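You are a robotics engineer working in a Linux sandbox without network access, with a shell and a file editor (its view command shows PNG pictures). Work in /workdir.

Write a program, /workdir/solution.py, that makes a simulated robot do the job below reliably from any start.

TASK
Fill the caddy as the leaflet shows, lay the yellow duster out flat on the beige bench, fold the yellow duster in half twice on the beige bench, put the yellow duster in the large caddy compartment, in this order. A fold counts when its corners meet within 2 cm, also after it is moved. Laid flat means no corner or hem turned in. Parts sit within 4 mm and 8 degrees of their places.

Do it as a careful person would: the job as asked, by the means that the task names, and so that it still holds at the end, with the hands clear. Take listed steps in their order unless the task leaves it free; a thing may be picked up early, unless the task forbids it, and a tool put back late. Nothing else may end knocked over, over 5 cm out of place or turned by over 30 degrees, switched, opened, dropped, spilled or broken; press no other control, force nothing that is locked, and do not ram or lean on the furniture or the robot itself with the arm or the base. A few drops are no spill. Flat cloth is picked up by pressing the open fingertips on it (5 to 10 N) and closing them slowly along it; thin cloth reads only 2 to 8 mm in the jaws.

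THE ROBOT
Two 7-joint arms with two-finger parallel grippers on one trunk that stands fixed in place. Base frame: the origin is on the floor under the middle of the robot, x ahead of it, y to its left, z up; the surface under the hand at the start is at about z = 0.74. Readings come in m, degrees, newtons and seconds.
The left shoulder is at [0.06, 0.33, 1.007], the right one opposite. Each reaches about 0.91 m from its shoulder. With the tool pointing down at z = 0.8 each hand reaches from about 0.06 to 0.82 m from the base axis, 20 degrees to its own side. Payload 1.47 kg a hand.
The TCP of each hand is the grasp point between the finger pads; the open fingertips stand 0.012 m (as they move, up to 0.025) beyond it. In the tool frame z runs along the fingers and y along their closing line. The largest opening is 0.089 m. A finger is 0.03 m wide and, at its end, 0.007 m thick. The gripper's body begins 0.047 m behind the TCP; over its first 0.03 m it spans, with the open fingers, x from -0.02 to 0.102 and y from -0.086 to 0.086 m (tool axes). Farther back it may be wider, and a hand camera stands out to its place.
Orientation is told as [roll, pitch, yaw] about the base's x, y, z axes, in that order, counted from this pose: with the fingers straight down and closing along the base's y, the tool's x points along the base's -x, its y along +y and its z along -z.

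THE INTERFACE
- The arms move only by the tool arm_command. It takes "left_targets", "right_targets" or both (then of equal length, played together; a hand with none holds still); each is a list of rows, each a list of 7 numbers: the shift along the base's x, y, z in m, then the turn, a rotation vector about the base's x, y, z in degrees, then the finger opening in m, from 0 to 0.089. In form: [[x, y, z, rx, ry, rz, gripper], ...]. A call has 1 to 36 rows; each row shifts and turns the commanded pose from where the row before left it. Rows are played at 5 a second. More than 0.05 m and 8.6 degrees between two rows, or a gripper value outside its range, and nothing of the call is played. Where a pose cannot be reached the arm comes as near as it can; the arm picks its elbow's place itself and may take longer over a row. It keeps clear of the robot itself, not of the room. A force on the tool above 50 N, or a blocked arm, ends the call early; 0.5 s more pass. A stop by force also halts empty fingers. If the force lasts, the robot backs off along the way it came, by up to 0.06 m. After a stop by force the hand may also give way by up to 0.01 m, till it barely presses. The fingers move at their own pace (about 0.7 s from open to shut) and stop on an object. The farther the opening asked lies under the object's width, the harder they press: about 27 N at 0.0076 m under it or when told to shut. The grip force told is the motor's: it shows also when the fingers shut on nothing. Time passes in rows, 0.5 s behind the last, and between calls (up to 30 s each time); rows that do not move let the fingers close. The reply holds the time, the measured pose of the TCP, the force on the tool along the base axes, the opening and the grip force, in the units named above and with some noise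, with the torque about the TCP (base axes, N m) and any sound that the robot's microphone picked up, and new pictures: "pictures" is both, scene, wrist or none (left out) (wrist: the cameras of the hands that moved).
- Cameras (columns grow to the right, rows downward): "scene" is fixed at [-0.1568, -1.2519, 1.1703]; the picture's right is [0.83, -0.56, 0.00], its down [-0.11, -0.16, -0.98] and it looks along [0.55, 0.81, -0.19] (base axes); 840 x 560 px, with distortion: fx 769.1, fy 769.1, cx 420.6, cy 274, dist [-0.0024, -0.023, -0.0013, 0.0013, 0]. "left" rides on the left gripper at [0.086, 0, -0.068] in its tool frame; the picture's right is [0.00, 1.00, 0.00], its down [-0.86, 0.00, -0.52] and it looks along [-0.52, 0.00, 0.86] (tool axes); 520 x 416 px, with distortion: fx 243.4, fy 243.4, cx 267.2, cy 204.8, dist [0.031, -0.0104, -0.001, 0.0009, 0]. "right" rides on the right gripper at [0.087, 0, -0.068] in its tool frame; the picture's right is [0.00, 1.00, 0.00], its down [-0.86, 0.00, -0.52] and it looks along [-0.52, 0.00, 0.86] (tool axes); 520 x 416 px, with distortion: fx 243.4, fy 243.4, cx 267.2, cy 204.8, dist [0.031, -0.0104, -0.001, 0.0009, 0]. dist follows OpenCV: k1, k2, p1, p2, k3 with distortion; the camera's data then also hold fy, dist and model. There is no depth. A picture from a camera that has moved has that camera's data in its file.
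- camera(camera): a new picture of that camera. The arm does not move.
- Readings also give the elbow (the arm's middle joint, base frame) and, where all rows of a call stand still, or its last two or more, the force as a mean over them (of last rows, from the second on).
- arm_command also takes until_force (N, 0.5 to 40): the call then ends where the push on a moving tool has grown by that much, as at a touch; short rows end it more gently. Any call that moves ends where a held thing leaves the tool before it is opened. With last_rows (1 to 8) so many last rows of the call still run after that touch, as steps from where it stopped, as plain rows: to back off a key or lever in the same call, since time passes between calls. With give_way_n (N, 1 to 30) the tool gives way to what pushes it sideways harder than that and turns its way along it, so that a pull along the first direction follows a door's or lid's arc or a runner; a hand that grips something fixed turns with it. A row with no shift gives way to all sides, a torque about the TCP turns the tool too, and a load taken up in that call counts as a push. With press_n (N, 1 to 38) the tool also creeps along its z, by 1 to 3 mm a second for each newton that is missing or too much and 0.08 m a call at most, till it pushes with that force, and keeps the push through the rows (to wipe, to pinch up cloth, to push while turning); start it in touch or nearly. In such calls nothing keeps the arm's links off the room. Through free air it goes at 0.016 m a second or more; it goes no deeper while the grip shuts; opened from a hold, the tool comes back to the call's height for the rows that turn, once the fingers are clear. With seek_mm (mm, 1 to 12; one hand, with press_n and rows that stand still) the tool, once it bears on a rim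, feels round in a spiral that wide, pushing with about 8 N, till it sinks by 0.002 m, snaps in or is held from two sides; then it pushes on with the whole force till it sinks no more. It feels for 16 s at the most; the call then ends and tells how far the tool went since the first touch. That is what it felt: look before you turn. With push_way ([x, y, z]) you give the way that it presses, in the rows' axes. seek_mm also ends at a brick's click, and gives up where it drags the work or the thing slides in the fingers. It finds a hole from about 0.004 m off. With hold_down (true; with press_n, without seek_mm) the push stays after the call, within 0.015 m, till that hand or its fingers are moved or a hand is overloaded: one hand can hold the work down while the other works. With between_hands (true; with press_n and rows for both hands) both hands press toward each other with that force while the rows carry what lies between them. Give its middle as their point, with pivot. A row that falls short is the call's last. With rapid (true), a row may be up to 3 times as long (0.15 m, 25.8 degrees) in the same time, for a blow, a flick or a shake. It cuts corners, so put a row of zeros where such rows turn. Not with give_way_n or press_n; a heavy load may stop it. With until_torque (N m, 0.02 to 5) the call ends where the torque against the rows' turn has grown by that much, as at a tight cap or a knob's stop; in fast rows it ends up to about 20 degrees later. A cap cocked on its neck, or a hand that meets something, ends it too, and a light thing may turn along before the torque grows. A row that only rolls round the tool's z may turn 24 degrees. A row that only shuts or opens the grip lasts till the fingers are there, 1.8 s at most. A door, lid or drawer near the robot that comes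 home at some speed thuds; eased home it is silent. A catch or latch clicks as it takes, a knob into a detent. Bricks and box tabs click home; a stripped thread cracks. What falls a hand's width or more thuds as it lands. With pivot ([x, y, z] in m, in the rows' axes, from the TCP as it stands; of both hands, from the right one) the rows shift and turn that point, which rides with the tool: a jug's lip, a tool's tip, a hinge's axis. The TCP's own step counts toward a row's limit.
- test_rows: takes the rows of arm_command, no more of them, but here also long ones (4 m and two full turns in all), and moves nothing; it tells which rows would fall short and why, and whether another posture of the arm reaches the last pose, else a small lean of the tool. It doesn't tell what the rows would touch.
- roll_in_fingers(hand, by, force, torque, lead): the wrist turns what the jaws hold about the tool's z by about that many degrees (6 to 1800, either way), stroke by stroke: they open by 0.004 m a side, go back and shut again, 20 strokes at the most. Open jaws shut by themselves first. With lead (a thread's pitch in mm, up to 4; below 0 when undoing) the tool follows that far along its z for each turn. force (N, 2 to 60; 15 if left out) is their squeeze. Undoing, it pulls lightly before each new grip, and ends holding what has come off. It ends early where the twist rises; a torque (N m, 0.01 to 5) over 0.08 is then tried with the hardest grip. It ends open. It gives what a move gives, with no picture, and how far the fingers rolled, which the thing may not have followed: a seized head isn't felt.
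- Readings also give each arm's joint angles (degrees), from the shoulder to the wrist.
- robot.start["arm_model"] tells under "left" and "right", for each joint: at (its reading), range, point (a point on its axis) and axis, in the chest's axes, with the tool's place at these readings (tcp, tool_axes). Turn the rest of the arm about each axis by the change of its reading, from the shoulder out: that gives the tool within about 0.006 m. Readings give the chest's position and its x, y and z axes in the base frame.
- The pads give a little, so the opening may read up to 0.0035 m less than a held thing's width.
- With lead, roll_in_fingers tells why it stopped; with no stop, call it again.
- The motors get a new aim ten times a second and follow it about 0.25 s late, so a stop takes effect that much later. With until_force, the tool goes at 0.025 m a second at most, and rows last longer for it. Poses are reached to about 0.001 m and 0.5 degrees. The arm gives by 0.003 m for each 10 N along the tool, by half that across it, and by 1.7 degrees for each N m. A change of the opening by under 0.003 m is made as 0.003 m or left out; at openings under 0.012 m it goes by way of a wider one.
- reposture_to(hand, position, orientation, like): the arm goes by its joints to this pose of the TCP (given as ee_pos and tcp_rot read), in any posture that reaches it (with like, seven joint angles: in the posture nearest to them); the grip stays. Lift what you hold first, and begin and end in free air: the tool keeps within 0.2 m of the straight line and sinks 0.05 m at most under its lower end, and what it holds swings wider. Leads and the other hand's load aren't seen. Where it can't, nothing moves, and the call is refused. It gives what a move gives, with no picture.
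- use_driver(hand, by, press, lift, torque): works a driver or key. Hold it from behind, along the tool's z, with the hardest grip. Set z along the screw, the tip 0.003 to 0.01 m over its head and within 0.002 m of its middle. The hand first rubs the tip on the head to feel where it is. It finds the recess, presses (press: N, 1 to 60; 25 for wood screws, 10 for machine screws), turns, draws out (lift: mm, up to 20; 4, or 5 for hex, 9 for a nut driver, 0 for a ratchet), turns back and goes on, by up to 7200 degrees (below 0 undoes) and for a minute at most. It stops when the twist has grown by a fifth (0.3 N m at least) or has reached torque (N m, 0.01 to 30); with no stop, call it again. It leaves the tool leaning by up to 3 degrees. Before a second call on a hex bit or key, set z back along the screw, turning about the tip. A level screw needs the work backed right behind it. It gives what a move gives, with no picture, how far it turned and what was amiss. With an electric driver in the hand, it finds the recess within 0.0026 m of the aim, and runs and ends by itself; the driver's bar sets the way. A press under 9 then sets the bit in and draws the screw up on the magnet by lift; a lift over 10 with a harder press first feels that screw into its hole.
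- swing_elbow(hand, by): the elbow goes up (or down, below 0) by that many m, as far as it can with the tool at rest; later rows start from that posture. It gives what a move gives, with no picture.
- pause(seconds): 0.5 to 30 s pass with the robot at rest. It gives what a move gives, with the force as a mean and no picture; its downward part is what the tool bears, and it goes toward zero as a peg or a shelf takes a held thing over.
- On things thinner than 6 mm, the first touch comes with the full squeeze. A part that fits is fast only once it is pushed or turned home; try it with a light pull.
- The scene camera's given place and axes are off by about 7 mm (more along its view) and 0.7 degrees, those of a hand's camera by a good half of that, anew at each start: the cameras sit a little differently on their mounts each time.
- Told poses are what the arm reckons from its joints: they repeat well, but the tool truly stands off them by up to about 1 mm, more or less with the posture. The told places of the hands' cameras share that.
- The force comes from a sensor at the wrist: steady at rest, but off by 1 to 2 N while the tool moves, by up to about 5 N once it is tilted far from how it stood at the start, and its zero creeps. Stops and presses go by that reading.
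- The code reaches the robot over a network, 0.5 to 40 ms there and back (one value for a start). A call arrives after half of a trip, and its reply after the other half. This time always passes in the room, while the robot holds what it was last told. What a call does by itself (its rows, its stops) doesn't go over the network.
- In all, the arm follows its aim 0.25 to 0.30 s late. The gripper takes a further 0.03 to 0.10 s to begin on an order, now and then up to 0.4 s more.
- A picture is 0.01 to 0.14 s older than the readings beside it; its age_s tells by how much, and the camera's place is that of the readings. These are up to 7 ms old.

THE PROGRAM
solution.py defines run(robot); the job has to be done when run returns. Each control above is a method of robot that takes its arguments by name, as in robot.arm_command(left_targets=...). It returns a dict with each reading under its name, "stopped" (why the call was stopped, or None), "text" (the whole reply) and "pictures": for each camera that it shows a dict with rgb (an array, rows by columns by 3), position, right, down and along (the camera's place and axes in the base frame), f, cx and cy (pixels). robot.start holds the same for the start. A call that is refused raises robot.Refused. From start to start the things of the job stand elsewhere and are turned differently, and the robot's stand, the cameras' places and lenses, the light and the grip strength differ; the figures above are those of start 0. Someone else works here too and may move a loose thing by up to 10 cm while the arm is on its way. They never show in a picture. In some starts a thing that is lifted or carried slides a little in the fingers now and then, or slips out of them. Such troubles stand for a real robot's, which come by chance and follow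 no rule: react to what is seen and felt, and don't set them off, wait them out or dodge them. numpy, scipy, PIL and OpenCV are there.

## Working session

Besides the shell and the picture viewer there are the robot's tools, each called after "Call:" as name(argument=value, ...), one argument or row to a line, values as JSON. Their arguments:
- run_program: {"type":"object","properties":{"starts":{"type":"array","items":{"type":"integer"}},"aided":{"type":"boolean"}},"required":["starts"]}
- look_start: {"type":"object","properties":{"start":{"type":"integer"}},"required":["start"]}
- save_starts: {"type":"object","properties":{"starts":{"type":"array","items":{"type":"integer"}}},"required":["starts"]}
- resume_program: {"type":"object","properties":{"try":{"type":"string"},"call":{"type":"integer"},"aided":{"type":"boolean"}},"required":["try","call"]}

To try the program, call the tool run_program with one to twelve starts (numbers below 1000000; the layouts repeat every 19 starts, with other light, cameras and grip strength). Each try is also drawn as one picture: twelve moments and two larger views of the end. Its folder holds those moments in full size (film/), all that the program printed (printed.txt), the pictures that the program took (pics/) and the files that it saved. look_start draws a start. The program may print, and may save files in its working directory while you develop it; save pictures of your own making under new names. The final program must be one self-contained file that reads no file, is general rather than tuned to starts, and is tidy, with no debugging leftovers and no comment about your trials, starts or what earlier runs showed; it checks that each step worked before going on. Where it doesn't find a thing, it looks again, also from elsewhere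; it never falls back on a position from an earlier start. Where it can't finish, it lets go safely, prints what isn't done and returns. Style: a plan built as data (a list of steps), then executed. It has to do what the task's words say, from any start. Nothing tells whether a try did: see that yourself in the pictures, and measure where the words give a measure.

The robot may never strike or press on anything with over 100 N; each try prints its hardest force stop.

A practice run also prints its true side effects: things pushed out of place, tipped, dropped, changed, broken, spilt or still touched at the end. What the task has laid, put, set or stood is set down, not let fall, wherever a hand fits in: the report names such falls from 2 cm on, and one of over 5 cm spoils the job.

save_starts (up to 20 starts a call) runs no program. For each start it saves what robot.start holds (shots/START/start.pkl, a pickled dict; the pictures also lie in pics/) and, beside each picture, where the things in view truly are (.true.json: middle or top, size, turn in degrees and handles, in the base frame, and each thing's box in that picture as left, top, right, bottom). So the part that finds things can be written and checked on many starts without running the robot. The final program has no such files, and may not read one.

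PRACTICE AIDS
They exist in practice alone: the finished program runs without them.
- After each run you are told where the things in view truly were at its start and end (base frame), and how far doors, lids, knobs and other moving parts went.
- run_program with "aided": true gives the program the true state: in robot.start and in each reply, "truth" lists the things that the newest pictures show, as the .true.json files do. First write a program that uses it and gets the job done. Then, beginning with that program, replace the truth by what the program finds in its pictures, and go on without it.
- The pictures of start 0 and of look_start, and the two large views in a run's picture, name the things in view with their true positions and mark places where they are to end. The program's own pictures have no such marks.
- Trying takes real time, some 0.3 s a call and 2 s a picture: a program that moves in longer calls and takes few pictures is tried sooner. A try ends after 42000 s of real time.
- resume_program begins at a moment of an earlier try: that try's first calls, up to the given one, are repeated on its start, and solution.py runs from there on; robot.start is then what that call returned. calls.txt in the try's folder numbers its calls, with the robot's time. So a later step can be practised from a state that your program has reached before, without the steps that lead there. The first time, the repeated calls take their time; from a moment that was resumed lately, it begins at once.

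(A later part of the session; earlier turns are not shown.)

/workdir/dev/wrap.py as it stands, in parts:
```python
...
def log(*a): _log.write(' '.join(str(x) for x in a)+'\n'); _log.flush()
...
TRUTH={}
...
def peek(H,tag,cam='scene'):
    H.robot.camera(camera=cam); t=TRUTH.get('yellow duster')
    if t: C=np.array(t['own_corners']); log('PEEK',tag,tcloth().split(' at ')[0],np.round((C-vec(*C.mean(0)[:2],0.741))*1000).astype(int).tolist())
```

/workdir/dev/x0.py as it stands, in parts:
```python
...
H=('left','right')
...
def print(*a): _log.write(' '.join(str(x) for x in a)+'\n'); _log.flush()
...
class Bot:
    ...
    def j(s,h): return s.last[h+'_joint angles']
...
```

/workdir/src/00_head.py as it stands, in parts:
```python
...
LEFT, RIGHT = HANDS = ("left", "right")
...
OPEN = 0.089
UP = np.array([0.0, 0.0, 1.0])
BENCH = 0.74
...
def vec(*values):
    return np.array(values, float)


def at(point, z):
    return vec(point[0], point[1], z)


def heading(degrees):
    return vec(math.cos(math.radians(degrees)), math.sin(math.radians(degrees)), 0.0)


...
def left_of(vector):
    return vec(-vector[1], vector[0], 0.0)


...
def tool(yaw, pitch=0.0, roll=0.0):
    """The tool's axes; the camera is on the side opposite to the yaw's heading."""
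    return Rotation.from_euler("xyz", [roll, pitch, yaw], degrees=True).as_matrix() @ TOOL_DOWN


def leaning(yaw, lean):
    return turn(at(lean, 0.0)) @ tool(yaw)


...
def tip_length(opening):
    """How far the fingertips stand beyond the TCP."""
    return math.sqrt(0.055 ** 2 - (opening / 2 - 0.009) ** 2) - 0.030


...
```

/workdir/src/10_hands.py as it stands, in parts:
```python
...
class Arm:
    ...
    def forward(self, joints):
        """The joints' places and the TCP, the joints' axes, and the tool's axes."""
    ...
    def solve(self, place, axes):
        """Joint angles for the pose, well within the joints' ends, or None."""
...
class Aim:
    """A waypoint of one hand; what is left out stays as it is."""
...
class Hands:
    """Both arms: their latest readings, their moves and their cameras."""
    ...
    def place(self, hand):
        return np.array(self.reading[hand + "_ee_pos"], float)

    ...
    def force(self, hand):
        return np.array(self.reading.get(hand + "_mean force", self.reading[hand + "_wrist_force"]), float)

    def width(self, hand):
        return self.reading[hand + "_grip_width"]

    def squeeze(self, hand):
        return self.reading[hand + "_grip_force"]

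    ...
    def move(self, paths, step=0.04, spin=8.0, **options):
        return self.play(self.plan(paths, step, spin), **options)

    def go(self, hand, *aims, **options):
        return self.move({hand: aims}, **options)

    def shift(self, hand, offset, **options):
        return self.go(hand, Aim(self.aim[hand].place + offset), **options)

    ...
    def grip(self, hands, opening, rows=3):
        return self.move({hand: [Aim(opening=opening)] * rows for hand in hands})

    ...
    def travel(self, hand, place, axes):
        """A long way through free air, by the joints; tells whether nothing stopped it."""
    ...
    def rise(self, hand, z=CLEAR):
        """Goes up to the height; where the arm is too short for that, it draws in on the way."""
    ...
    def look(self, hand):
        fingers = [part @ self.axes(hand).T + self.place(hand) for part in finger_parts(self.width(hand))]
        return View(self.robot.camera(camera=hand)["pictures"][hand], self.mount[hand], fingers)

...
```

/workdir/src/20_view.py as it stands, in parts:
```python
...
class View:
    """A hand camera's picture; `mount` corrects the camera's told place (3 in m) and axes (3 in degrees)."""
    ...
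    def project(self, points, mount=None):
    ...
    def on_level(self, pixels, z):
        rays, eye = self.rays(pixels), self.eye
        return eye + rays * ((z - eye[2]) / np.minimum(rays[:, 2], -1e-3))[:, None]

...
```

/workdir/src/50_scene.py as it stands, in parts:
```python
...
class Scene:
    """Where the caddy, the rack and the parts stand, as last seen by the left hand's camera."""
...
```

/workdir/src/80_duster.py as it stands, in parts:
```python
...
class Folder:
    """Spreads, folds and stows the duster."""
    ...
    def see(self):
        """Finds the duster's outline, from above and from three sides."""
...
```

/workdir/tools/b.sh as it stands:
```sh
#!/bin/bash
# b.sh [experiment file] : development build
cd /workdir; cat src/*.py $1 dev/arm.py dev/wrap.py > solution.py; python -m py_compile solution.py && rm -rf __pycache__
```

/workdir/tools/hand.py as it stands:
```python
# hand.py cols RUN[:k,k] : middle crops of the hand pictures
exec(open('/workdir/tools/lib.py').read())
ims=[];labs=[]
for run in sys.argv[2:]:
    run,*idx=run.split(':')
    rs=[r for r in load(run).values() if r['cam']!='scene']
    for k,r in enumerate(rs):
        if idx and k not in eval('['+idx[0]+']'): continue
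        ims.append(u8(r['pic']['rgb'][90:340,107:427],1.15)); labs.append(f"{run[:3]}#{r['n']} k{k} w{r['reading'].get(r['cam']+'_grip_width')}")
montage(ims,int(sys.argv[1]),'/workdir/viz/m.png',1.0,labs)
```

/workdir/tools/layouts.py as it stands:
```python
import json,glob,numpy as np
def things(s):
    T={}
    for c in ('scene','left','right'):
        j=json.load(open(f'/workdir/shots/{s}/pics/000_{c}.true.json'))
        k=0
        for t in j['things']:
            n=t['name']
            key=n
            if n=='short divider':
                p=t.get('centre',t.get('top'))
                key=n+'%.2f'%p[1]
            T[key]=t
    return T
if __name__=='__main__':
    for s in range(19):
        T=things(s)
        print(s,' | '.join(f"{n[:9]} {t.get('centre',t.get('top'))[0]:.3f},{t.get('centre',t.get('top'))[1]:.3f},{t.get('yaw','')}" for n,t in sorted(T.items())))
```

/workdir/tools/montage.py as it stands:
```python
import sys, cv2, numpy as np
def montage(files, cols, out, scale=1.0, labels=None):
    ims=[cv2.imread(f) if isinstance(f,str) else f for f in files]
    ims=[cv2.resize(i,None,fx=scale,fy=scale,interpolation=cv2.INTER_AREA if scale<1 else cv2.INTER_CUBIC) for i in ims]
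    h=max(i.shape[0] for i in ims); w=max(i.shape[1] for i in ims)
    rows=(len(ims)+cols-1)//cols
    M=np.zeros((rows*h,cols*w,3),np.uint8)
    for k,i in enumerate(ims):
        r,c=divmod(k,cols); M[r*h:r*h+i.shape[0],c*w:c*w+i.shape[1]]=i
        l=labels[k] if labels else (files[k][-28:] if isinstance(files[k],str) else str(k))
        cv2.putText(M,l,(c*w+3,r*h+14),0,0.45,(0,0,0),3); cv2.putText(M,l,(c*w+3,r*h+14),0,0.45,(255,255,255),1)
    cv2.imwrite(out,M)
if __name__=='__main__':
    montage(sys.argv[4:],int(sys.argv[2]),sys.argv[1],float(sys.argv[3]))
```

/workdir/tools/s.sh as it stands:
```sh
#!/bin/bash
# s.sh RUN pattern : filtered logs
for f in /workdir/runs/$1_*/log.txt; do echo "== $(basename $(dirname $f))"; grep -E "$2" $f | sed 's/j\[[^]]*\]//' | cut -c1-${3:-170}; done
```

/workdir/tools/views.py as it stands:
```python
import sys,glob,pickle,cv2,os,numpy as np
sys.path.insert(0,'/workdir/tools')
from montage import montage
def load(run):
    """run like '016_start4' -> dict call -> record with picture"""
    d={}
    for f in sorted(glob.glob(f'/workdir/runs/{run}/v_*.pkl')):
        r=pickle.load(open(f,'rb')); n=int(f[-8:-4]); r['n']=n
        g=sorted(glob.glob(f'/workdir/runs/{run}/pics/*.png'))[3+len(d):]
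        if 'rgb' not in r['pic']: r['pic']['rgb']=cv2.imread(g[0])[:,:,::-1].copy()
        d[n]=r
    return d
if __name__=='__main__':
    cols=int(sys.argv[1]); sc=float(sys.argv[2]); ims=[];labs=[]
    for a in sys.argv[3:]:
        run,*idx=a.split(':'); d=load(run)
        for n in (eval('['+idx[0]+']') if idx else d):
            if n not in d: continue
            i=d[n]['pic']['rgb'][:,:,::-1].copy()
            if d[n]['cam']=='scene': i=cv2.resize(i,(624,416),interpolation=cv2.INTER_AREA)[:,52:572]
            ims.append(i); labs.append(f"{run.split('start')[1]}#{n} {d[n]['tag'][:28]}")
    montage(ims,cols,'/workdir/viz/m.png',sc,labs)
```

```bash
cd /workdir && cat > /tmp/a.py <<'E'
exec(open('/workdir/tools/lib.py').read())
class R: pass
r=R(); r.start=pickle.load(open('shots/1/start.pkl','rb')); H=Hands(r)
for hand in HANDS:
  for h in (-75,-45,45,75):
    for cam in (90,-90):
        out=[]
        for y in np.arange(0.2,-0.51,-0.1):
            A=leaning(h+cam,-left_of(heading(h))*42); j=H.arm[hand].solve(vec(0.2,y,0.76),A)
            if j is None: out.append('      --      '); continue
            p=H.arm[hand].forward(j)[0]; out.append('%3d/%4d/%4d '%(j[3],j[4],j[5]))
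        print(hand[0],h,'cam x%+.1f'%A[0,0],*out)
E
python /tmp/a.py; grep -n "test_rows" -B2 -A6 dev/explore_base.py dev/x0.py | head -30; grep -h "test " runs/0*/log.txt | head -3 | cut -c1-300; tail -2 runs/038_start1/calls.txt
```

```text
l -75 cam x-1.0       --             --             --             --             --             --             --        49/ -14/  13 
l -75 cam x+1.0       --             --             --             --             --             --             --        49/ -14/  13 
l -45 cam x-0.7       --             --             --             --             --             --        79/ -68/  25        --      
l -45 cam x+0.7       --             --             --             --             --             --             --             --      
l 45 cam x+0.7 168/ -47/  51  149/ -40/  55  129/ -35/  62  105/ -32/  71   74/ -29/  83        --             --             --      
l 45 cam x-0.7 168/ -47/  51  149/ -40/  55  129/ -35/  62  105/ -32/  71   74/ -29/  83        --             --             --      
l 75 cam x+1.0 158/ -29/  56  139/ -22/  63  117/ -18/  72   90/ -16/  84   44/ -15/ 105        --             --             --      
l 75 cam x-1.0 158/ -29/  56  139/ -22/  63  117/ -18/  72   90/ -16/  84   44/ -15/ 105        --             --             --      
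r -75 cam x-1.0  44/ -15/ 105   90/ -16/  84  117/ -18/  72  139/ -22/  63  158/ -28/  56        --             --             --      
r -75 cam x+1.0  44/ -15/ 105   90/ -16/  84  117/ -18/  72  139/ -22/  63  158/ -29/  56        --             --             --      
r -45 cam x-0.7  74/ -29/  83  105/ -32/  71  129/ -35/  62  149/ -40/  55  168/ -47/  51        --             --             --      
r -45 cam x+0.7  74/ -29/  83  105/ -32/  71  129/ -35/  62  149/ -40/  55  168/ -47/  51        --             --             --      
r 45 cam x+0.7       --             --             --             --             --             --             --       160/  44/  52 
r 45 cam x-0.7       --             --             --             --             --             --             --       161/  44/  52 
r 75 cam x+1.0       --             --             --             --             --             --       168/  35/  53  150/  25/  59 
r 75 cam x-1.0       --             --             --             --             --             --       168/  35/  53  150/  25/  59 
  #29 test reaches ['row 3 (row 3: the arm is stretched; short by 0.153 m and 0.0 degrees; no clear posture reaches the last pose f']
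  #30 test reaches []
  #29 test reaches ['row 3 (row 3: the arm is stretched; short by 0.157 m and 0.0 degrees; no clear posture reaches the last pose f']
110 197.6 s arm_command
111 197.6 s camera
```

View /workdir/shots/1/pics/000_scene.png

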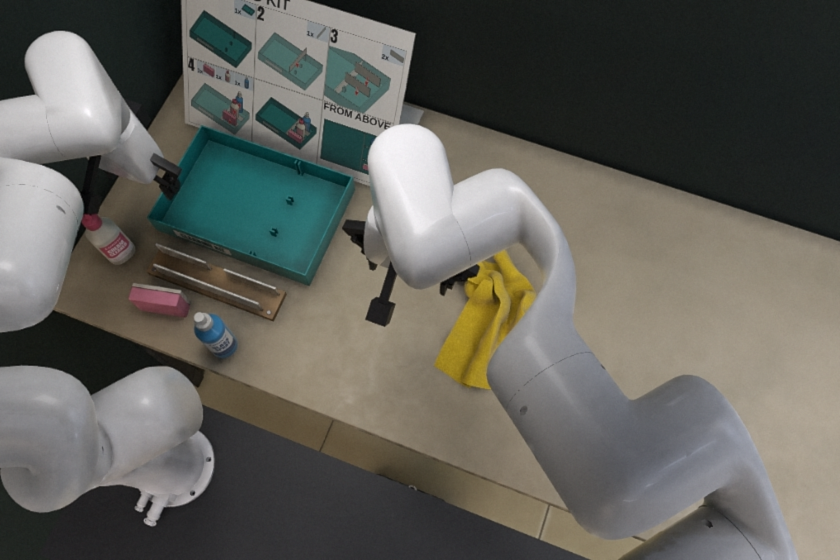

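```bash
cd /workdir && python - <<'E'
exec(open('/workdir/tools/lib.py').read())
s=pickle.load(open('shots/1/start.pkl','rb')); v=View(s['pictures']['scene'],np.zeros(6),[])
print(v.eye)
for z in (0.7,0.75,0.8,0.85,0.9): print(z,v.project(vec(0.06,0.33,z)).round(), v.on_level([(205,400),(420,488),(590,550)],z)[:,:2].round(3).tolist())
E
```

```text
[ 0.0671 -0.0927  1.8992]
0.7 [181. 466.] [[0.173, 0.346], [0.175, -0.048], [0.187, -0.332]]
0.75 [171. 462.] [[0.168, 0.327], [0.17, -0.05], [0.182, -0.322]]
0.8 [160. 458.] [[0.164, 0.309], [0.166, -0.052], [0.177, -0.312]]
0.85 [149. 453.] [[0.16, 0.291], [0.161, -0.054], [0.172, -0.302]]
0.9 [136. 448.] [[0.155, 0.272], [0.157, -0.056], [0.167, -0.292]]
```

```bash
cd /workdir && cat > dev/f.py <<'E'
def tsheet():
    return np.array(TRUTH['yellow duster']['own_corners'])
def tilted(tip,yaw,h,th,opening):
    R=leaning(yaw,-left_of(heading(h))*th); return Aim(tip-R[:,2]*tip_length(opening),R,opening)
def slide(H,h,p,yaw,q,twist,top=0.012,force=3):
    H.rise(h); H.travel(h,at(p,0.88),tool(yaw)); H.grip([h],OPEN)
    H.go(h,Aim(at(p,BENCH+top+tip_length(OPEN))),step=0.03)
    H.move({h:[Aim()]*6},press_n=force)
    H.move({h:[Aim(at(q,H.aim[h].place[2]),tool(yaw+twist))]},press_n=force,step=0.008,spin=5)
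    log('AT',H.place(h),H.force(h))
    H.shift(h,UP*0.08)
def take(H,h,e,yaw,th=45):
    """e: point of the bench's edge"""
    g=0.07; a=tilted(e+vec(-0.016,0,0.09),yaw,0,th,g)
    H.rise(h); H.travel(h,a.place,a.axes); H.grip([h],g); H.look(h)
    H.go(h,tilted(e+vec(-0.016,0,0.0),yaw,0,th,g),tilted(e+vec(-0.005,0,0.0),yaw,0,th,g),step=0.02); H.look(h)
    H.go(h,*[tilted(e+vec(-0.005,0,z),yaw,0,th,o) for z,o in ((0.002,0.055),(0.004,0.04),(0.005,0.025),(0.006,0.012),(0.006,0),(0.006,0),(0.006,0))]); H.look(h)
    log('PINCH',H.width(h),H.squeeze(h),H.force(h))
E
cat > dev/r.py <<'E'
def run(robot):
    H=Hands(robot); S=Scene(H); F=Folder(H,S); E=0.23; h=LEFT
    C=tsheet(); c=C.mean(0)
    slide(H,h,vec(c[0]+0.075,c[1],0),180,vec(E-0.03+0.152,-0.05,0),-90); H.rise(h); peek(H,'turned')
    C=tsheet(); near=C[C[:,0]<0.3].mean(0); far=C[C[:,0]>0.3].mean(0); log('AT',near,far)
    e=vec(E,-0.05,BENCH); take(H,h,e,90); peek(H,'taken')
    x0=E-0.005; x1=far[0]-(x0-near[0]); dy=far[1]-near[1]
    path=[tilted(vec((x0+x1)/2-(x1-x0)/2*math.cos(a),e[1]+dy*a/math.pi,BENCH+0.006+0.008*a/math.pi+0.095*math.sin(a)),90,0,45-65*a/math.pi,0.0) for a in np.linspace(0,math.pi,11)[1:]]
    H.go(h,*path[:5],step=0.015); H.look(h); peek(H,'mid')
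    H.go(h,*path[5:],step=0.015); H.look(h); peek(H,'laid'); log('PINCH',H.width(h))
    H.grip([h],0.03); H.look(h); H.go(h,Aim(H.aim[h].place+vec(0.03,0,0.02)),Aim(H.aim[h].place+vec(0.03,0,0.08)),step=0.01)
    F.centre=vec(x1-0.05,-0.05,BENCH); F.see(); peek(H,'free')
E
tools/b.sh "dev/f.py dev/r.py"
```

```text
(no output)
```

Call:
resume_program(
  try="038_start1",
  call=111,
  aided=true,
)

```text
start 1: the program ran to its end; ended at 251 s after 41 calls; force stops 0; side effects: none; picture: runs/039_start1/film.png
truly, at the start (base frame, m): caddy middle [0.52, 0.41, 0.765], turned -90.0 degrees; long divider middle [0.344, 0.41, 0.765], turned -90.0 degrees; short divider middle [0.379, 0.476, 0.765], turned -90.0 degrees; short divider middle [0.379, 0.344, 0.765], turned -90.0 degrees; glass spray bottle middle [0.267, 0.348, 0.816], turned -33.0 degrees; cream cleaner bottle middle [0.355, 0.6, 0.811], turned -24.0 degrees; pink sponge middle [0.293, 0.475, 0.77], turned -78.0 degrees; yellow duster middle [0.482, -0.068, 0.754], its own corners [[0.515, 0.018, 0.741], [0.594, -0.031, 0.745], [0.425, -0.22, 0.741], [0.361, 0.004, 0.741]], 40% lying open; beige bench top [0.53, -0.28, 0.74], turned -90.0 degrees; large caddy compartment top [0.52, 0.464, 0.743], turned -90.0 degrees; leaflet middle [0.734, 0.41, 0.873], turned -90.0 degrees
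truly, at the end (base frame, m): caddy middle [0.52, 0.41, 0.765], turned -90.0 degrees; long divider middle [0.344, 0.41, 0.765], turned -90.0 degrees; short divider middle [0.379, 0.476, 0.765], turned -90.0 degrees; short divider middle [0.379, 0.344, 0.765], turned -90.0 degrees; glass spray bottle middle [0.267, 0.348, 0.816], turned -33.0 degrees; cream cleaner bottle middle [0.355, 0.6, 0.811], turned -24.0 degrees; yellow duster middle [0.346, -0.047, 0.742], its own corners [[0.481, 0.055, 0.743], [0.188, -0.01, 0.73], [0.19, -0.009, 0.718], [0.475, 0.047, 0.741]], 51% lying open; beige bench top [0.53, -0.28, 0.74], turned -90.0 degrees; large caddy compartment top [0.52, 0.464, 0.743], turned -90.0 degrees
```

```bash
cd /workdir && tools/s.sh '039' 'PEEK|PINCH|^AT|Error|SEE|out of reach|stopped' 190; python tools/hand.py 4 039_start1:0,1,2,3,4,5,6,8
```

```text
== 039_start1
AT [ 0.3523 -0.0505  0.754 ] [ 0.1 -0.4  2.8]
PEEK turned open 0.51 top 0.757 gaps [302, 15, 294, 10, 302, 294] [[149, 34, 2], [-146, -30, -7], [-145, -31, -22], [143, 26, 0]]
AT [ 0.1865 -0.0095  0.7265] [0.478 0.051 0.742]
  #13 217s/29 take l:[ 0.2008 -0.0505 0.7743] [-45.  0.  90.1] F[-0.7 -0.1 -0.2] T[ 0.02 -0.1 -0.02] w0.07  left hand out of reach, approached as far as the arm can: row 4 (row 4: the arm wo
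  #15 218s/32 take l:[ 0.2009 -0.0501 0.773 ] [-45.  0. 90.] F[-0.5 -0.5 -0.4] T[ 0.07 -0.1  0.04] w0.0547  left hand out of reach, approached as far as the arm can: row 1 (row 1: the arm wo
PINCH 0.0547 0.1 [-0.5 -0.5 -0.4]
PEEK taken open 0.51 top 0.757 gaps [302, 15, 294, 10, 301, 295] [[148, 34, 2], [-147, -30, -8], [-145, -30, -23], [142, 27, 0]]
PEEK mid open 0.51 top 0.757 gaps [300, 12, 291, 10, 299, 293] [[147, 34, 2], [-146, -31, -11], [-144, -30, -23], [141, 26, 0]]
PEEK laid open 0.51 top 0.757 gaps [300, 12, 291, 10, 299, 293] [[147, 34, 2], [-146, -31, -11], [-144, -30, -23], [141, 26, 0]]
PINCH 0.0
SEE 0.465 True 0.0075 [303. 140. 283. 144.] [ 9. 13. 10.  7.] open 0.51 top 0.757 gaps [300, 12, 291, 10, 299, 293] at [0.334 0.021] z [2, -11, -23, 0]
PEEK free open 0.51 top 0.757 gaps [300, 12, 291, 10, 299, 293] [[147, 34, 2], [-146, -31, -11], [-144, -30, -23], [141, 26, 0]]
```

View /workdir/viz/m.png

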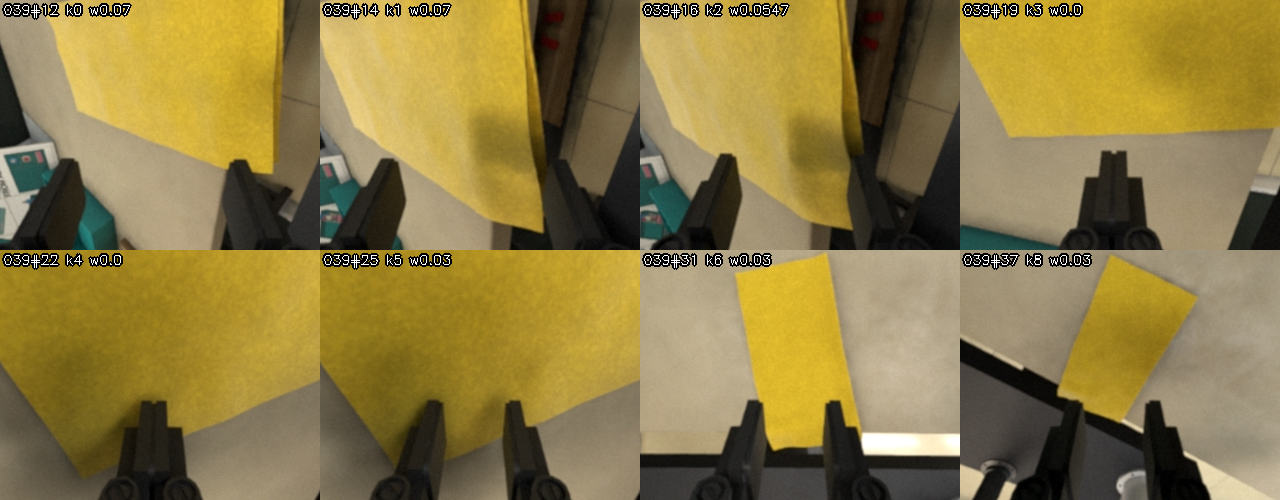

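```bash
cd /workdir && grep "out of reach" runs/039_start1/log.txt | cut -c1-1500; wc -l src/*.py dev/*.py; cat src/00_head.py
```

```text
  #13 217s/29 take l:[ 0.2008 -0.0505 0.7743] [-45.  0.  90.1] F[-0.7 -0.1 -0.2] T[ 0.02 -0.1 -0.02] w0.07 j[87, 16, 1, 140, -70, 49, 58] left hand out of reach, approached as far as the arm can: row 4 (row 4: the arm would meet the robot's body; short by 0.003 m and 0.0 degrees)
  #15 218s/32 take l:[ 0.2009 -0.0501 0.773 ] [-45.  0. 90.] F[-0.5 -0.5 -0.4] T[ 0.07 -0.1  0.04] w0.0547 j[87, 16, 1, 140, -70, 49, 58] left hand out of reach, approached as far as the arm can: row 1 (row 1: the arm would meet the robot's body; short by 0.018 m and 0.0 degrees)
  155 src/00_head.py
  222 src/10_hands.py
   97 src/20_view.py
  192 src/30_things.py
   96 src/40_grips.py
  131 src/50_scene.py
  147 src/60_caddy.py
  136 src/70_sheet.py
  239 src/80_duster.py
    1 dev/arm.py
   11 dev/e.py
   31 dev/explore_base.py
   18 dev/f.py
   12 dev/r.py
   67 dev/wrap.py
  121 dev/x0.py
 1676 total
"""Fill a cleaning caddy, then spread, fold and stow a duster, with two arms and their hand cameras."""
import copy
import math
from dataclasses import dataclass, replace
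from itertools import permutations, product

import cv2
import numpy as np
from scipy import ndimage
from scipy.optimize import least_squares
from scipy.spatial import cKDTree
from scipy.spatial.transform import Rotation

LEFT, RIGHT = HANDS = ("left", "right")
SHOULDER = {LEFT: np.array([0.06, 0.33, 1.007]), RIGHT: np.array([0.06, -0.33, 1.007])}
TOOL_DOWN = np.diag([-1.0, 1.0, -1.0])
CAMERA_IN_TOOL = np.array([0.086, 0.0, -0.068])
CAMERA_TILT = 31.0
OPEN = 0.089
UP = np.array([0.0, 0.0, 1.0])

BENCH = 0.74
CADDY_HALF = np.array([0.103, 0.153])
CADDY_FLOOR = BENCH + 0.003
CADDY_RIM = BENCH + 0.05
CLEAR = BENCH + 0.21


class Trouble(Exception):
    """A step could not be done."""


# ---------------------------------------------------------------- geometry

def vec(*values):
    return np.array(values, float)


def at(point, z):
    return vec(point[0], point[1], z)


def heading(degrees):
    return vec(math.cos(math.radians(degrees)), math.sin(math.radians(degrees)), 0.0)


def bearing(vector):
    return math.degrees(math.atan2(vector[1], vector[0]))


def level(vector):
    """The horizontal unit vector along the given one."""
    return at(vector, 0.0) / max(math.hypot(vector[0], vector[1]), 1e-9)


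def left_of(vector):
    return vec(-vector[1], vector[0], 0.0)


def norm(vector):
    return float(np.linalg.norm(vector))


def wrap(degrees, period=360.0):
    return (degrees + period / 2) % period - period / 2


def turn(vector):
    return Rotation.from_rotvec(vector, degrees=True).as_matrix()


def tool(yaw, pitch=0.0, roll=0.0):
    """The tool's axes; the camera is on the side opposite to the yaw's heading."""
    return Rotation.from_euler("xyz", [roll, pitch, yaw], degrees=True).as_matrix() @ TOOL_DOWN


def leaning(yaw, lean):
    return turn(at(lean, 0.0)) @ tool(yaw)


def yaw_and_lean(axes):
    back = -axes[:, 2]
    lean = level(np.cross(UP, back)) * math.degrees(math.atan2(math.hypot(back[0], back[1]), back[2]))
    return bearing(-(turn(-lean) @ axes)[:, 0]), lean


def tip_length(opening):
    """How far the fingertips stand beyond the TCP."""
    return math.sqrt(0.055 ** 2 - (opening / 2 - 0.009) ** 2) - 0.030


def box(xs, ys, zs):
    return np.array([(x, y, z) for x in xs for y in ys for z in zs], float)


def rings(*profile, count=24):
    """Points on circles about the z axis, each given by its radius and its height over the bench."""
    return np.array([heading(angle) * radius + UP * (BENCH + height)
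                     for radius, height in profile for angle in np.arange(count) * 360 / count])


def gripper_blocks(opening):
    """Blocks in the tool's frame that hold the pads, fingers, knuckles and links, the body, wrist and camera."""
    pad, finger, knuckle = opening / 2 + vec(0.007, 0.012, 0.032)
    link, tip = opening * 0.4 + 0.051, tip_length(opening)
    return np.array([[(-0.016, 0.016), (-pad, pad), (-0.02, tip)],
                     [(-0.016, 0.016), (-finger, finger), (-0.02, tip - 0.009)],
                     [(-0.016, 0.016), (-knuckle, knuckle), (-0.035, -0.01)],
                     [(-0.016, 0.016), (-link, link), (-0.1, -0.03)],
                     [(-0.03, 0.03), (-0.054, 0.054), (-0.1, -0.045)],
                     [(-0.053, 0.04), (-0.05, 0.05), (-0.2, -0.085)],
                     [(0.03, 0.108), (-0.013, 0.013), (-0.125, -0.058)]])


def finger_parts(opening):
    """The corners, in the tool's frame, of what the hand's camera sees of both fingers."""
    parts = []
    for (xs, (_, outer), zs), inner in zip(gripper_blocks(opening), vec(0.5, 0.5, 0.5, 0.25) * opening):
        parts += [box(xs, (side * inner, side * outer), zs) for side in (-1, 1)]
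    return parts


def gripper_gaps(place, axes, opening, points):
    """Each point's distance from the gripper."""
    blocks, local = gripper_blocks(opening), ((points - place) @ axes)[:, None]
    beyond = np.maximum(blocks[:, :, 0] - local, local - blocks[:, :, 1])
    return (np.linalg.norm(np.maximum(beyond, 0), axis=2) + np.minimum(beyond.max(2), 0)).min(1)


@dataclass
class Pose:
    """A place and a turn on the bench, or so much above it."""
    x: float
    y: float
    yaw: float
    lift: float = 0.0

    @property
    def centre(self):
        return vec(self.x, self.y, self.lift)

    def world(self, points):
        return np.asarray(points, float) @ turn(UP * self.yaw).T + self.centre

    def local(self, points):
        return (np.asarray(points, float) - self.centre) @ turn(UP * self.yaw)

    def then(self, inner):
        """The pose on the bench of something given in this one's frame."""
        return Pose(*self.world(inner.centre)[:2], self.yaw + inner.yaw, self.lift + inner.lift)

    def sees(self, other):
        """The other pose in this one's frame."""
        x, y, lift = self.local(other.centre)
        return Pose(x, y, wrap(other.yaw - self.yaw), lift)
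```

```bash
cd /workdir && cat src/10_hands.py
```

```text
# ---------------------------------------------------------------- moving

class Arm:
    """The joints of one arm, to choose postures with the elbow upright and to foresee reach."""

    def __init__(self, hand, model, chest):
        self.hand = hand
        self.side = 1 if hand == LEFT else -1
        self.rest = np.array(model["at"], float)
        self.points = np.array([*model["point"], model["tcp"]], float) + chest
        self.spins = np.array(model["axis"], float)
        self.axes = np.array(model["tool_axes"], float).T

    def outward(self, place):
        return bearing(place - SHOULDER[self.hand])

    def forward(self, joints):
        """The joints' places and the TCP, the joints' axes, and the tool's axes."""
        points, spins, axes = self.points.copy(), self.spins.copy(), np.eye(3)
        for k, own in enumerate(turn(self.spins * (joints - self.rest)[:, None])):
            spins[k] = axes @ self.spins[k]
            axes = axes @ own
            points[k + 1] = points[k] + axes @ (self.points[k + 1] - self.points[k])
        return points, spins, axes @ self.axes

    def solve(self, place, axes):
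        """Joint angles for the pose, well within the joints' ends, or None."""
        out = self.outward(place - 0.25 * axes[:, 2])
        wrist = (yaw_and_lean(axes)[0] - out) % 360 - 180
        joints, free = vec(-self.side * out, 10, 0, 105, 0, 65, self.side * wrist), [0, 1, 3, 4, 5, 6]
        for _ in range(25):
            points, spins, now = self.forward(joints)
            error = np.concatenate([place - points[7], 0.3 * Rotation.from_matrix(axes @ now.T).as_rotvec()])
            if norm(error) < 1e-4:
                fine = joints[3] > 42 and joints[3] < 170 and joints[5] > 12 and abs(joints[6]) < 165
                return joints if fine and abs(joints[4]) < 90 else None
            slopes = np.hstack([np.cross(spins, points[7] - points[:7]), 0.3 * spins])[free].T
            change = np.degrees(np.linalg.solve(slopes.T @ slopes + 2e-5 * np.eye(6), slopes.T @ error))
            joints[free] += change * min(1.0, 25 / np.abs(change).max())
        return None

    def leftmost(self, joints):
        """How far the housings of the elbow and the wrist stand out along y."""
        points, spins, _ = self.forward(joints)
        return max(points[k, 1] + length * spins[k, 1] + radius * math.sqrt(max(1 - spins[k, 1] ** 2, 0))
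                   for k, length, radius in ((3, 0.13, 0.045), (5, 0.088, 0.035)))


@dataclass
class Aim:
    """A waypoint of one hand; what is left out stays as it is."""
    place: np.ndarray = None
    axes: np.ndarray = None
    opening: float = None


class Hands:
    """Both arms: their latest readings, their moves and their cameras."""

    def __init__(self, robot):
        self.robot = robot
        self.reading = robot.start
        self.arm = {hand: Arm(hand, robot.start["arm_model"][hand], robot.start["chest position"]) for hand in HANDS}
        self.aim = {hand: Aim(self.place(hand), self.axes(hand), OPEN) for hand in HANDS}
        self.mount = {hand: np.zeros(6) for hand in HANDS}
        self.wall = SHOULDER[LEFT][1] + 0.2

    def place(self, hand):
        return np.array(self.reading[hand + "_ee_pos"], float)

    def axes(self, hand):
        roll, pitch, yaw = self.reading[hand + "_tcp_rot"]
        return tool(yaw, pitch, roll)

    def force(self, hand):
        return np.array(self.reading.get(hand + "_mean force", self.reading[hand + "_wrist_force"]), float)

    def width(self, hand):
        return self.reading[hand + "_grip_width"]

    def squeeze(self, hand):
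        return self.reading[hand + "_grip_force"]

    def joints(self, hand):
        return np.array(self.reading[hand + "_joint angles"], float)

    def plan(self, paths, step, spin):
        """Rows along the waypoints. The wrist turns the way that keeps the camera from facing its shoulder."""
        rows, state = {hand: [] for hand in paths}, {}
        for hand in paths:
            yaw, lean = yaw_and_lean(self.aim[hand].axes)
            wound = self.arm[hand].outward(self.place(hand)) + 180 + self.arm[hand].side * self.joints(hand)[6]
            state[hand] = (self.aim[hand].place, wound + wrap(yaw - wound), lean, self.aim[hand].opening)
        for aims in zip(*paths.values()):
            before, count = dict(state), 1
            for hand, aim in zip(paths, aims):
                place, yaw, lean, opening = state[hand]
                place = place if aim.place is None else aim.place
                if aim.axes is not None:
                    (yaw, lean), out = yaw_and_lean(aim.axes), self.arm[hand].outward(place)
                    yaw = out + (yaw - out) % 360
                state[hand] = (place, yaw, lean, opening if aim.opening is None else aim.opening)
                angle = math.hypot(yaw - before[hand][1], norm(lean - before[hand][2]))
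                count = max(count, math.ceil(max(norm(place - before[hand][0]) / step, angle / spin) - 1e-6))
            for hand in paths:
                (start, yaw0, lean0, _), (place, yaw, lean, opening) = before[hand], state[hand]
                stages = [leaning(yaw0 + (yaw - yaw0) * k, lean0 + (lean - lean0) * k)
                          for k in np.linspace(0, 1, count + 1)]
                for last, following in zip(stages, stages[1:]):
                    twist = Rotation.from_matrix(following @ last.T).as_rotvec(degrees=True)
                    rows[hand].append([float(value) for value in (*(place - start) / count, *twist, opening)])
        return rows

    def note_aim(self, hand, place, axes, opening):
        """Keeps track of the commanded pose, from which rows count; the readings take out its drift."""
        shift, twist = self.place(hand) - place, Rotation.from_matrix(self.axes(hand) @ axes.T).as_rotvec(degrees=True)
        trust = 1.0 if norm(shift) > 0.002 or norm(twist) > 1.0 else 0.3
        self.aim[hand] = Aim(place + trust * shift, turn(trust * twist) @ axes, opening)

    def play(self, rows, **options):
        """Plays the rows; tells whether all of them were played."""
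        for first in range(0, len(next(iter(rows.values()))), 36):
            parts = {hand: its_rows[first:first + 36] for hand, its_rows in rows.items()}
            self.reading = self.robot.arm_command(**{hand + "_targets": parts[hand] for hand in parts}, **options)
            for hand, part in parts.items():
                passed = [(self.aim[hand].place, self.aim[hand].axes)]
                for row in np.repeat(part, 10, 0) / 10:
                    passed.append((passed[-1][0] + row[:3], turn(row[3:6]) @ passed[-1][1]))
                if self.reading["stopped"]:
                    passed.sort(key=lambda pose: -norm(pose[0] - self.place(hand)))
                self.note_aim(hand, *passed[-1], part[-1][6])
            if self.reading["stopped"] or "out of reach" in self.reading["text"]:
                return False
        return True

    def move(self, paths, step=0.04, spin=8.0, **options):
        return self.play(self.plan(paths, step, spin), **options)

    def go(self, hand, *aims, **options):
        return self.move({hand: aims}, **options)

    def shift(self, hand, offset, **options):
        return self.go(hand, Aim(self.aim[hand].place + offset), **options)

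    def wait(self, hands, rows=2):
        return self.move({hand: [Aim()] * rows for hand in hands})

    def grip(self, hands, opening, rows=3):
        return self.move({hand: [Aim(opening=opening)] * rows for hand in hands})

    def wall_gap(self, hand, joints, opening):
        points, _, axes = self.arm[hand].forward(joints)
        corners = np.concatenate([box(*block) for block in gripper_blocks(opening)]) @ axes.T + points[7]
        return self.wall - max(self.arm[hand].leftmost(joints), corners[:, 1].max())

    def posture(self, hand, place, axes, opening=OPEN):
        """Joint angles for the pose that keep the arm off the side wall, or None."""
        joints = self.arm[hand].solve(place, axes)
        return joints if joints is not None and self.wall_gap(hand, joints, opening) > 0 else None

    def route(self, hand, start, goal, opening):
        """The postures to pass between two; near the side wall the arm first swings away from it."""
        for swing in range(0, 50, 5):
            legs = [joints + vec(swing, 0, 0, 0, 0, 0, 0) for joints in (start, goal)]
            if all(self.wall_gap(hand, between, opening) > 0 for between in np.linspace(*legs, 14)[1:-1]):
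                break
        return [start, *legs, goal] if swing else [start, goal]

    def travel(self, hand, place, axes):
        """A long way through free air, by the joints; tells whether nothing stopped it."""
        goal = self.arm[hand].solve(place, axes)
        if goal is None:
            raise Trouble(f"the {hand} hand cannot reach {np.round(place, 2)}")
        for joints in self.route(hand, self.joints(hand), goal, self.aim[hand].opening)[1:]:
            points, _, its_axes = self.arm[hand].forward(joints)
            angles = Rotation.from_matrix(its_axes @ TOOL_DOWN).as_euler("xyz", degrees=True)
            try:
                self.reading = self.robot.reposture_to(hand=hand, position=points[7].tolist(),
                                                       orientation=angles.tolist(), like=joints.tolist())
                self.note_aim(hand, points[7], its_axes, self.aim[hand].opening)
            except self.robot.Refused:
                self.go(hand, Aim(points[7], its_axes))
            if self.reading["stopped"]:
                return False
        return True

    def rise(self, hand, z=CLEAR):
        """Goes up to the height; where the arm is too short for that, it draws in on the way."""
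        place, path = self.aim[hand].place, []
        for height in np.arange(z, place[2] + 0.004, -0.03)[::-1]:
            for _ in range(3):
                if self.arm[hand].solve(at(place, height), self.axes(hand)) is None and norm(place[:2]) > 0.6:
                    place = place + 0.01 * level(SHOULDER[hand] - place)
            path.append(Aim(at(place, height)))
        return not path or self.go(hand, *path)

    def park(self, hand):
        self.rise(hand)
        self.travel(hand, SHOULDER[hand] + vec(0.33, -0.2 * (hand == RIGHT), 0.05), tool(180.0))

    def look(self, hand):
        fingers = [part @ self.axes(hand).T + self.place(hand) for part in finger_parts(self.width(hand))]
        return View(self.robot.camera(camera=hand)["pictures"][hand], self.mount[hand], fingers)

    def look_from(self, hand, place, axes):
        """A picture taken at rest with the tool at that pose."""
        self.rise(hand)
        self.travel(hand, place, axes)
        self.wait([hand], 1)
        return self.look(hand)

    def look_at(self, hand, target, yaw, slant, distance):
        """A picture of the target along about that heading and that far from straight down; None if out of reach."""
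        for change, less in product((0, 15, -15, 30, -30), (0, 8)):
            sight = heading(yaw + change) * math.sin(math.radians(slant - less)) - UP * math.cos(math.radians(slant - less))
            axes = tool(yaw + change, max(CAMERA_TILT - 8 - slant, 0))
            place = target - distance * sight - axes @ CAMERA_IN_TOOL
            place = place - sight * max(CLEAR - place[2], 0) / -sight[2]
            if self.posture(hand, place, axes) is not None:
                return self.look_from(hand, place, axes)
        return None
```

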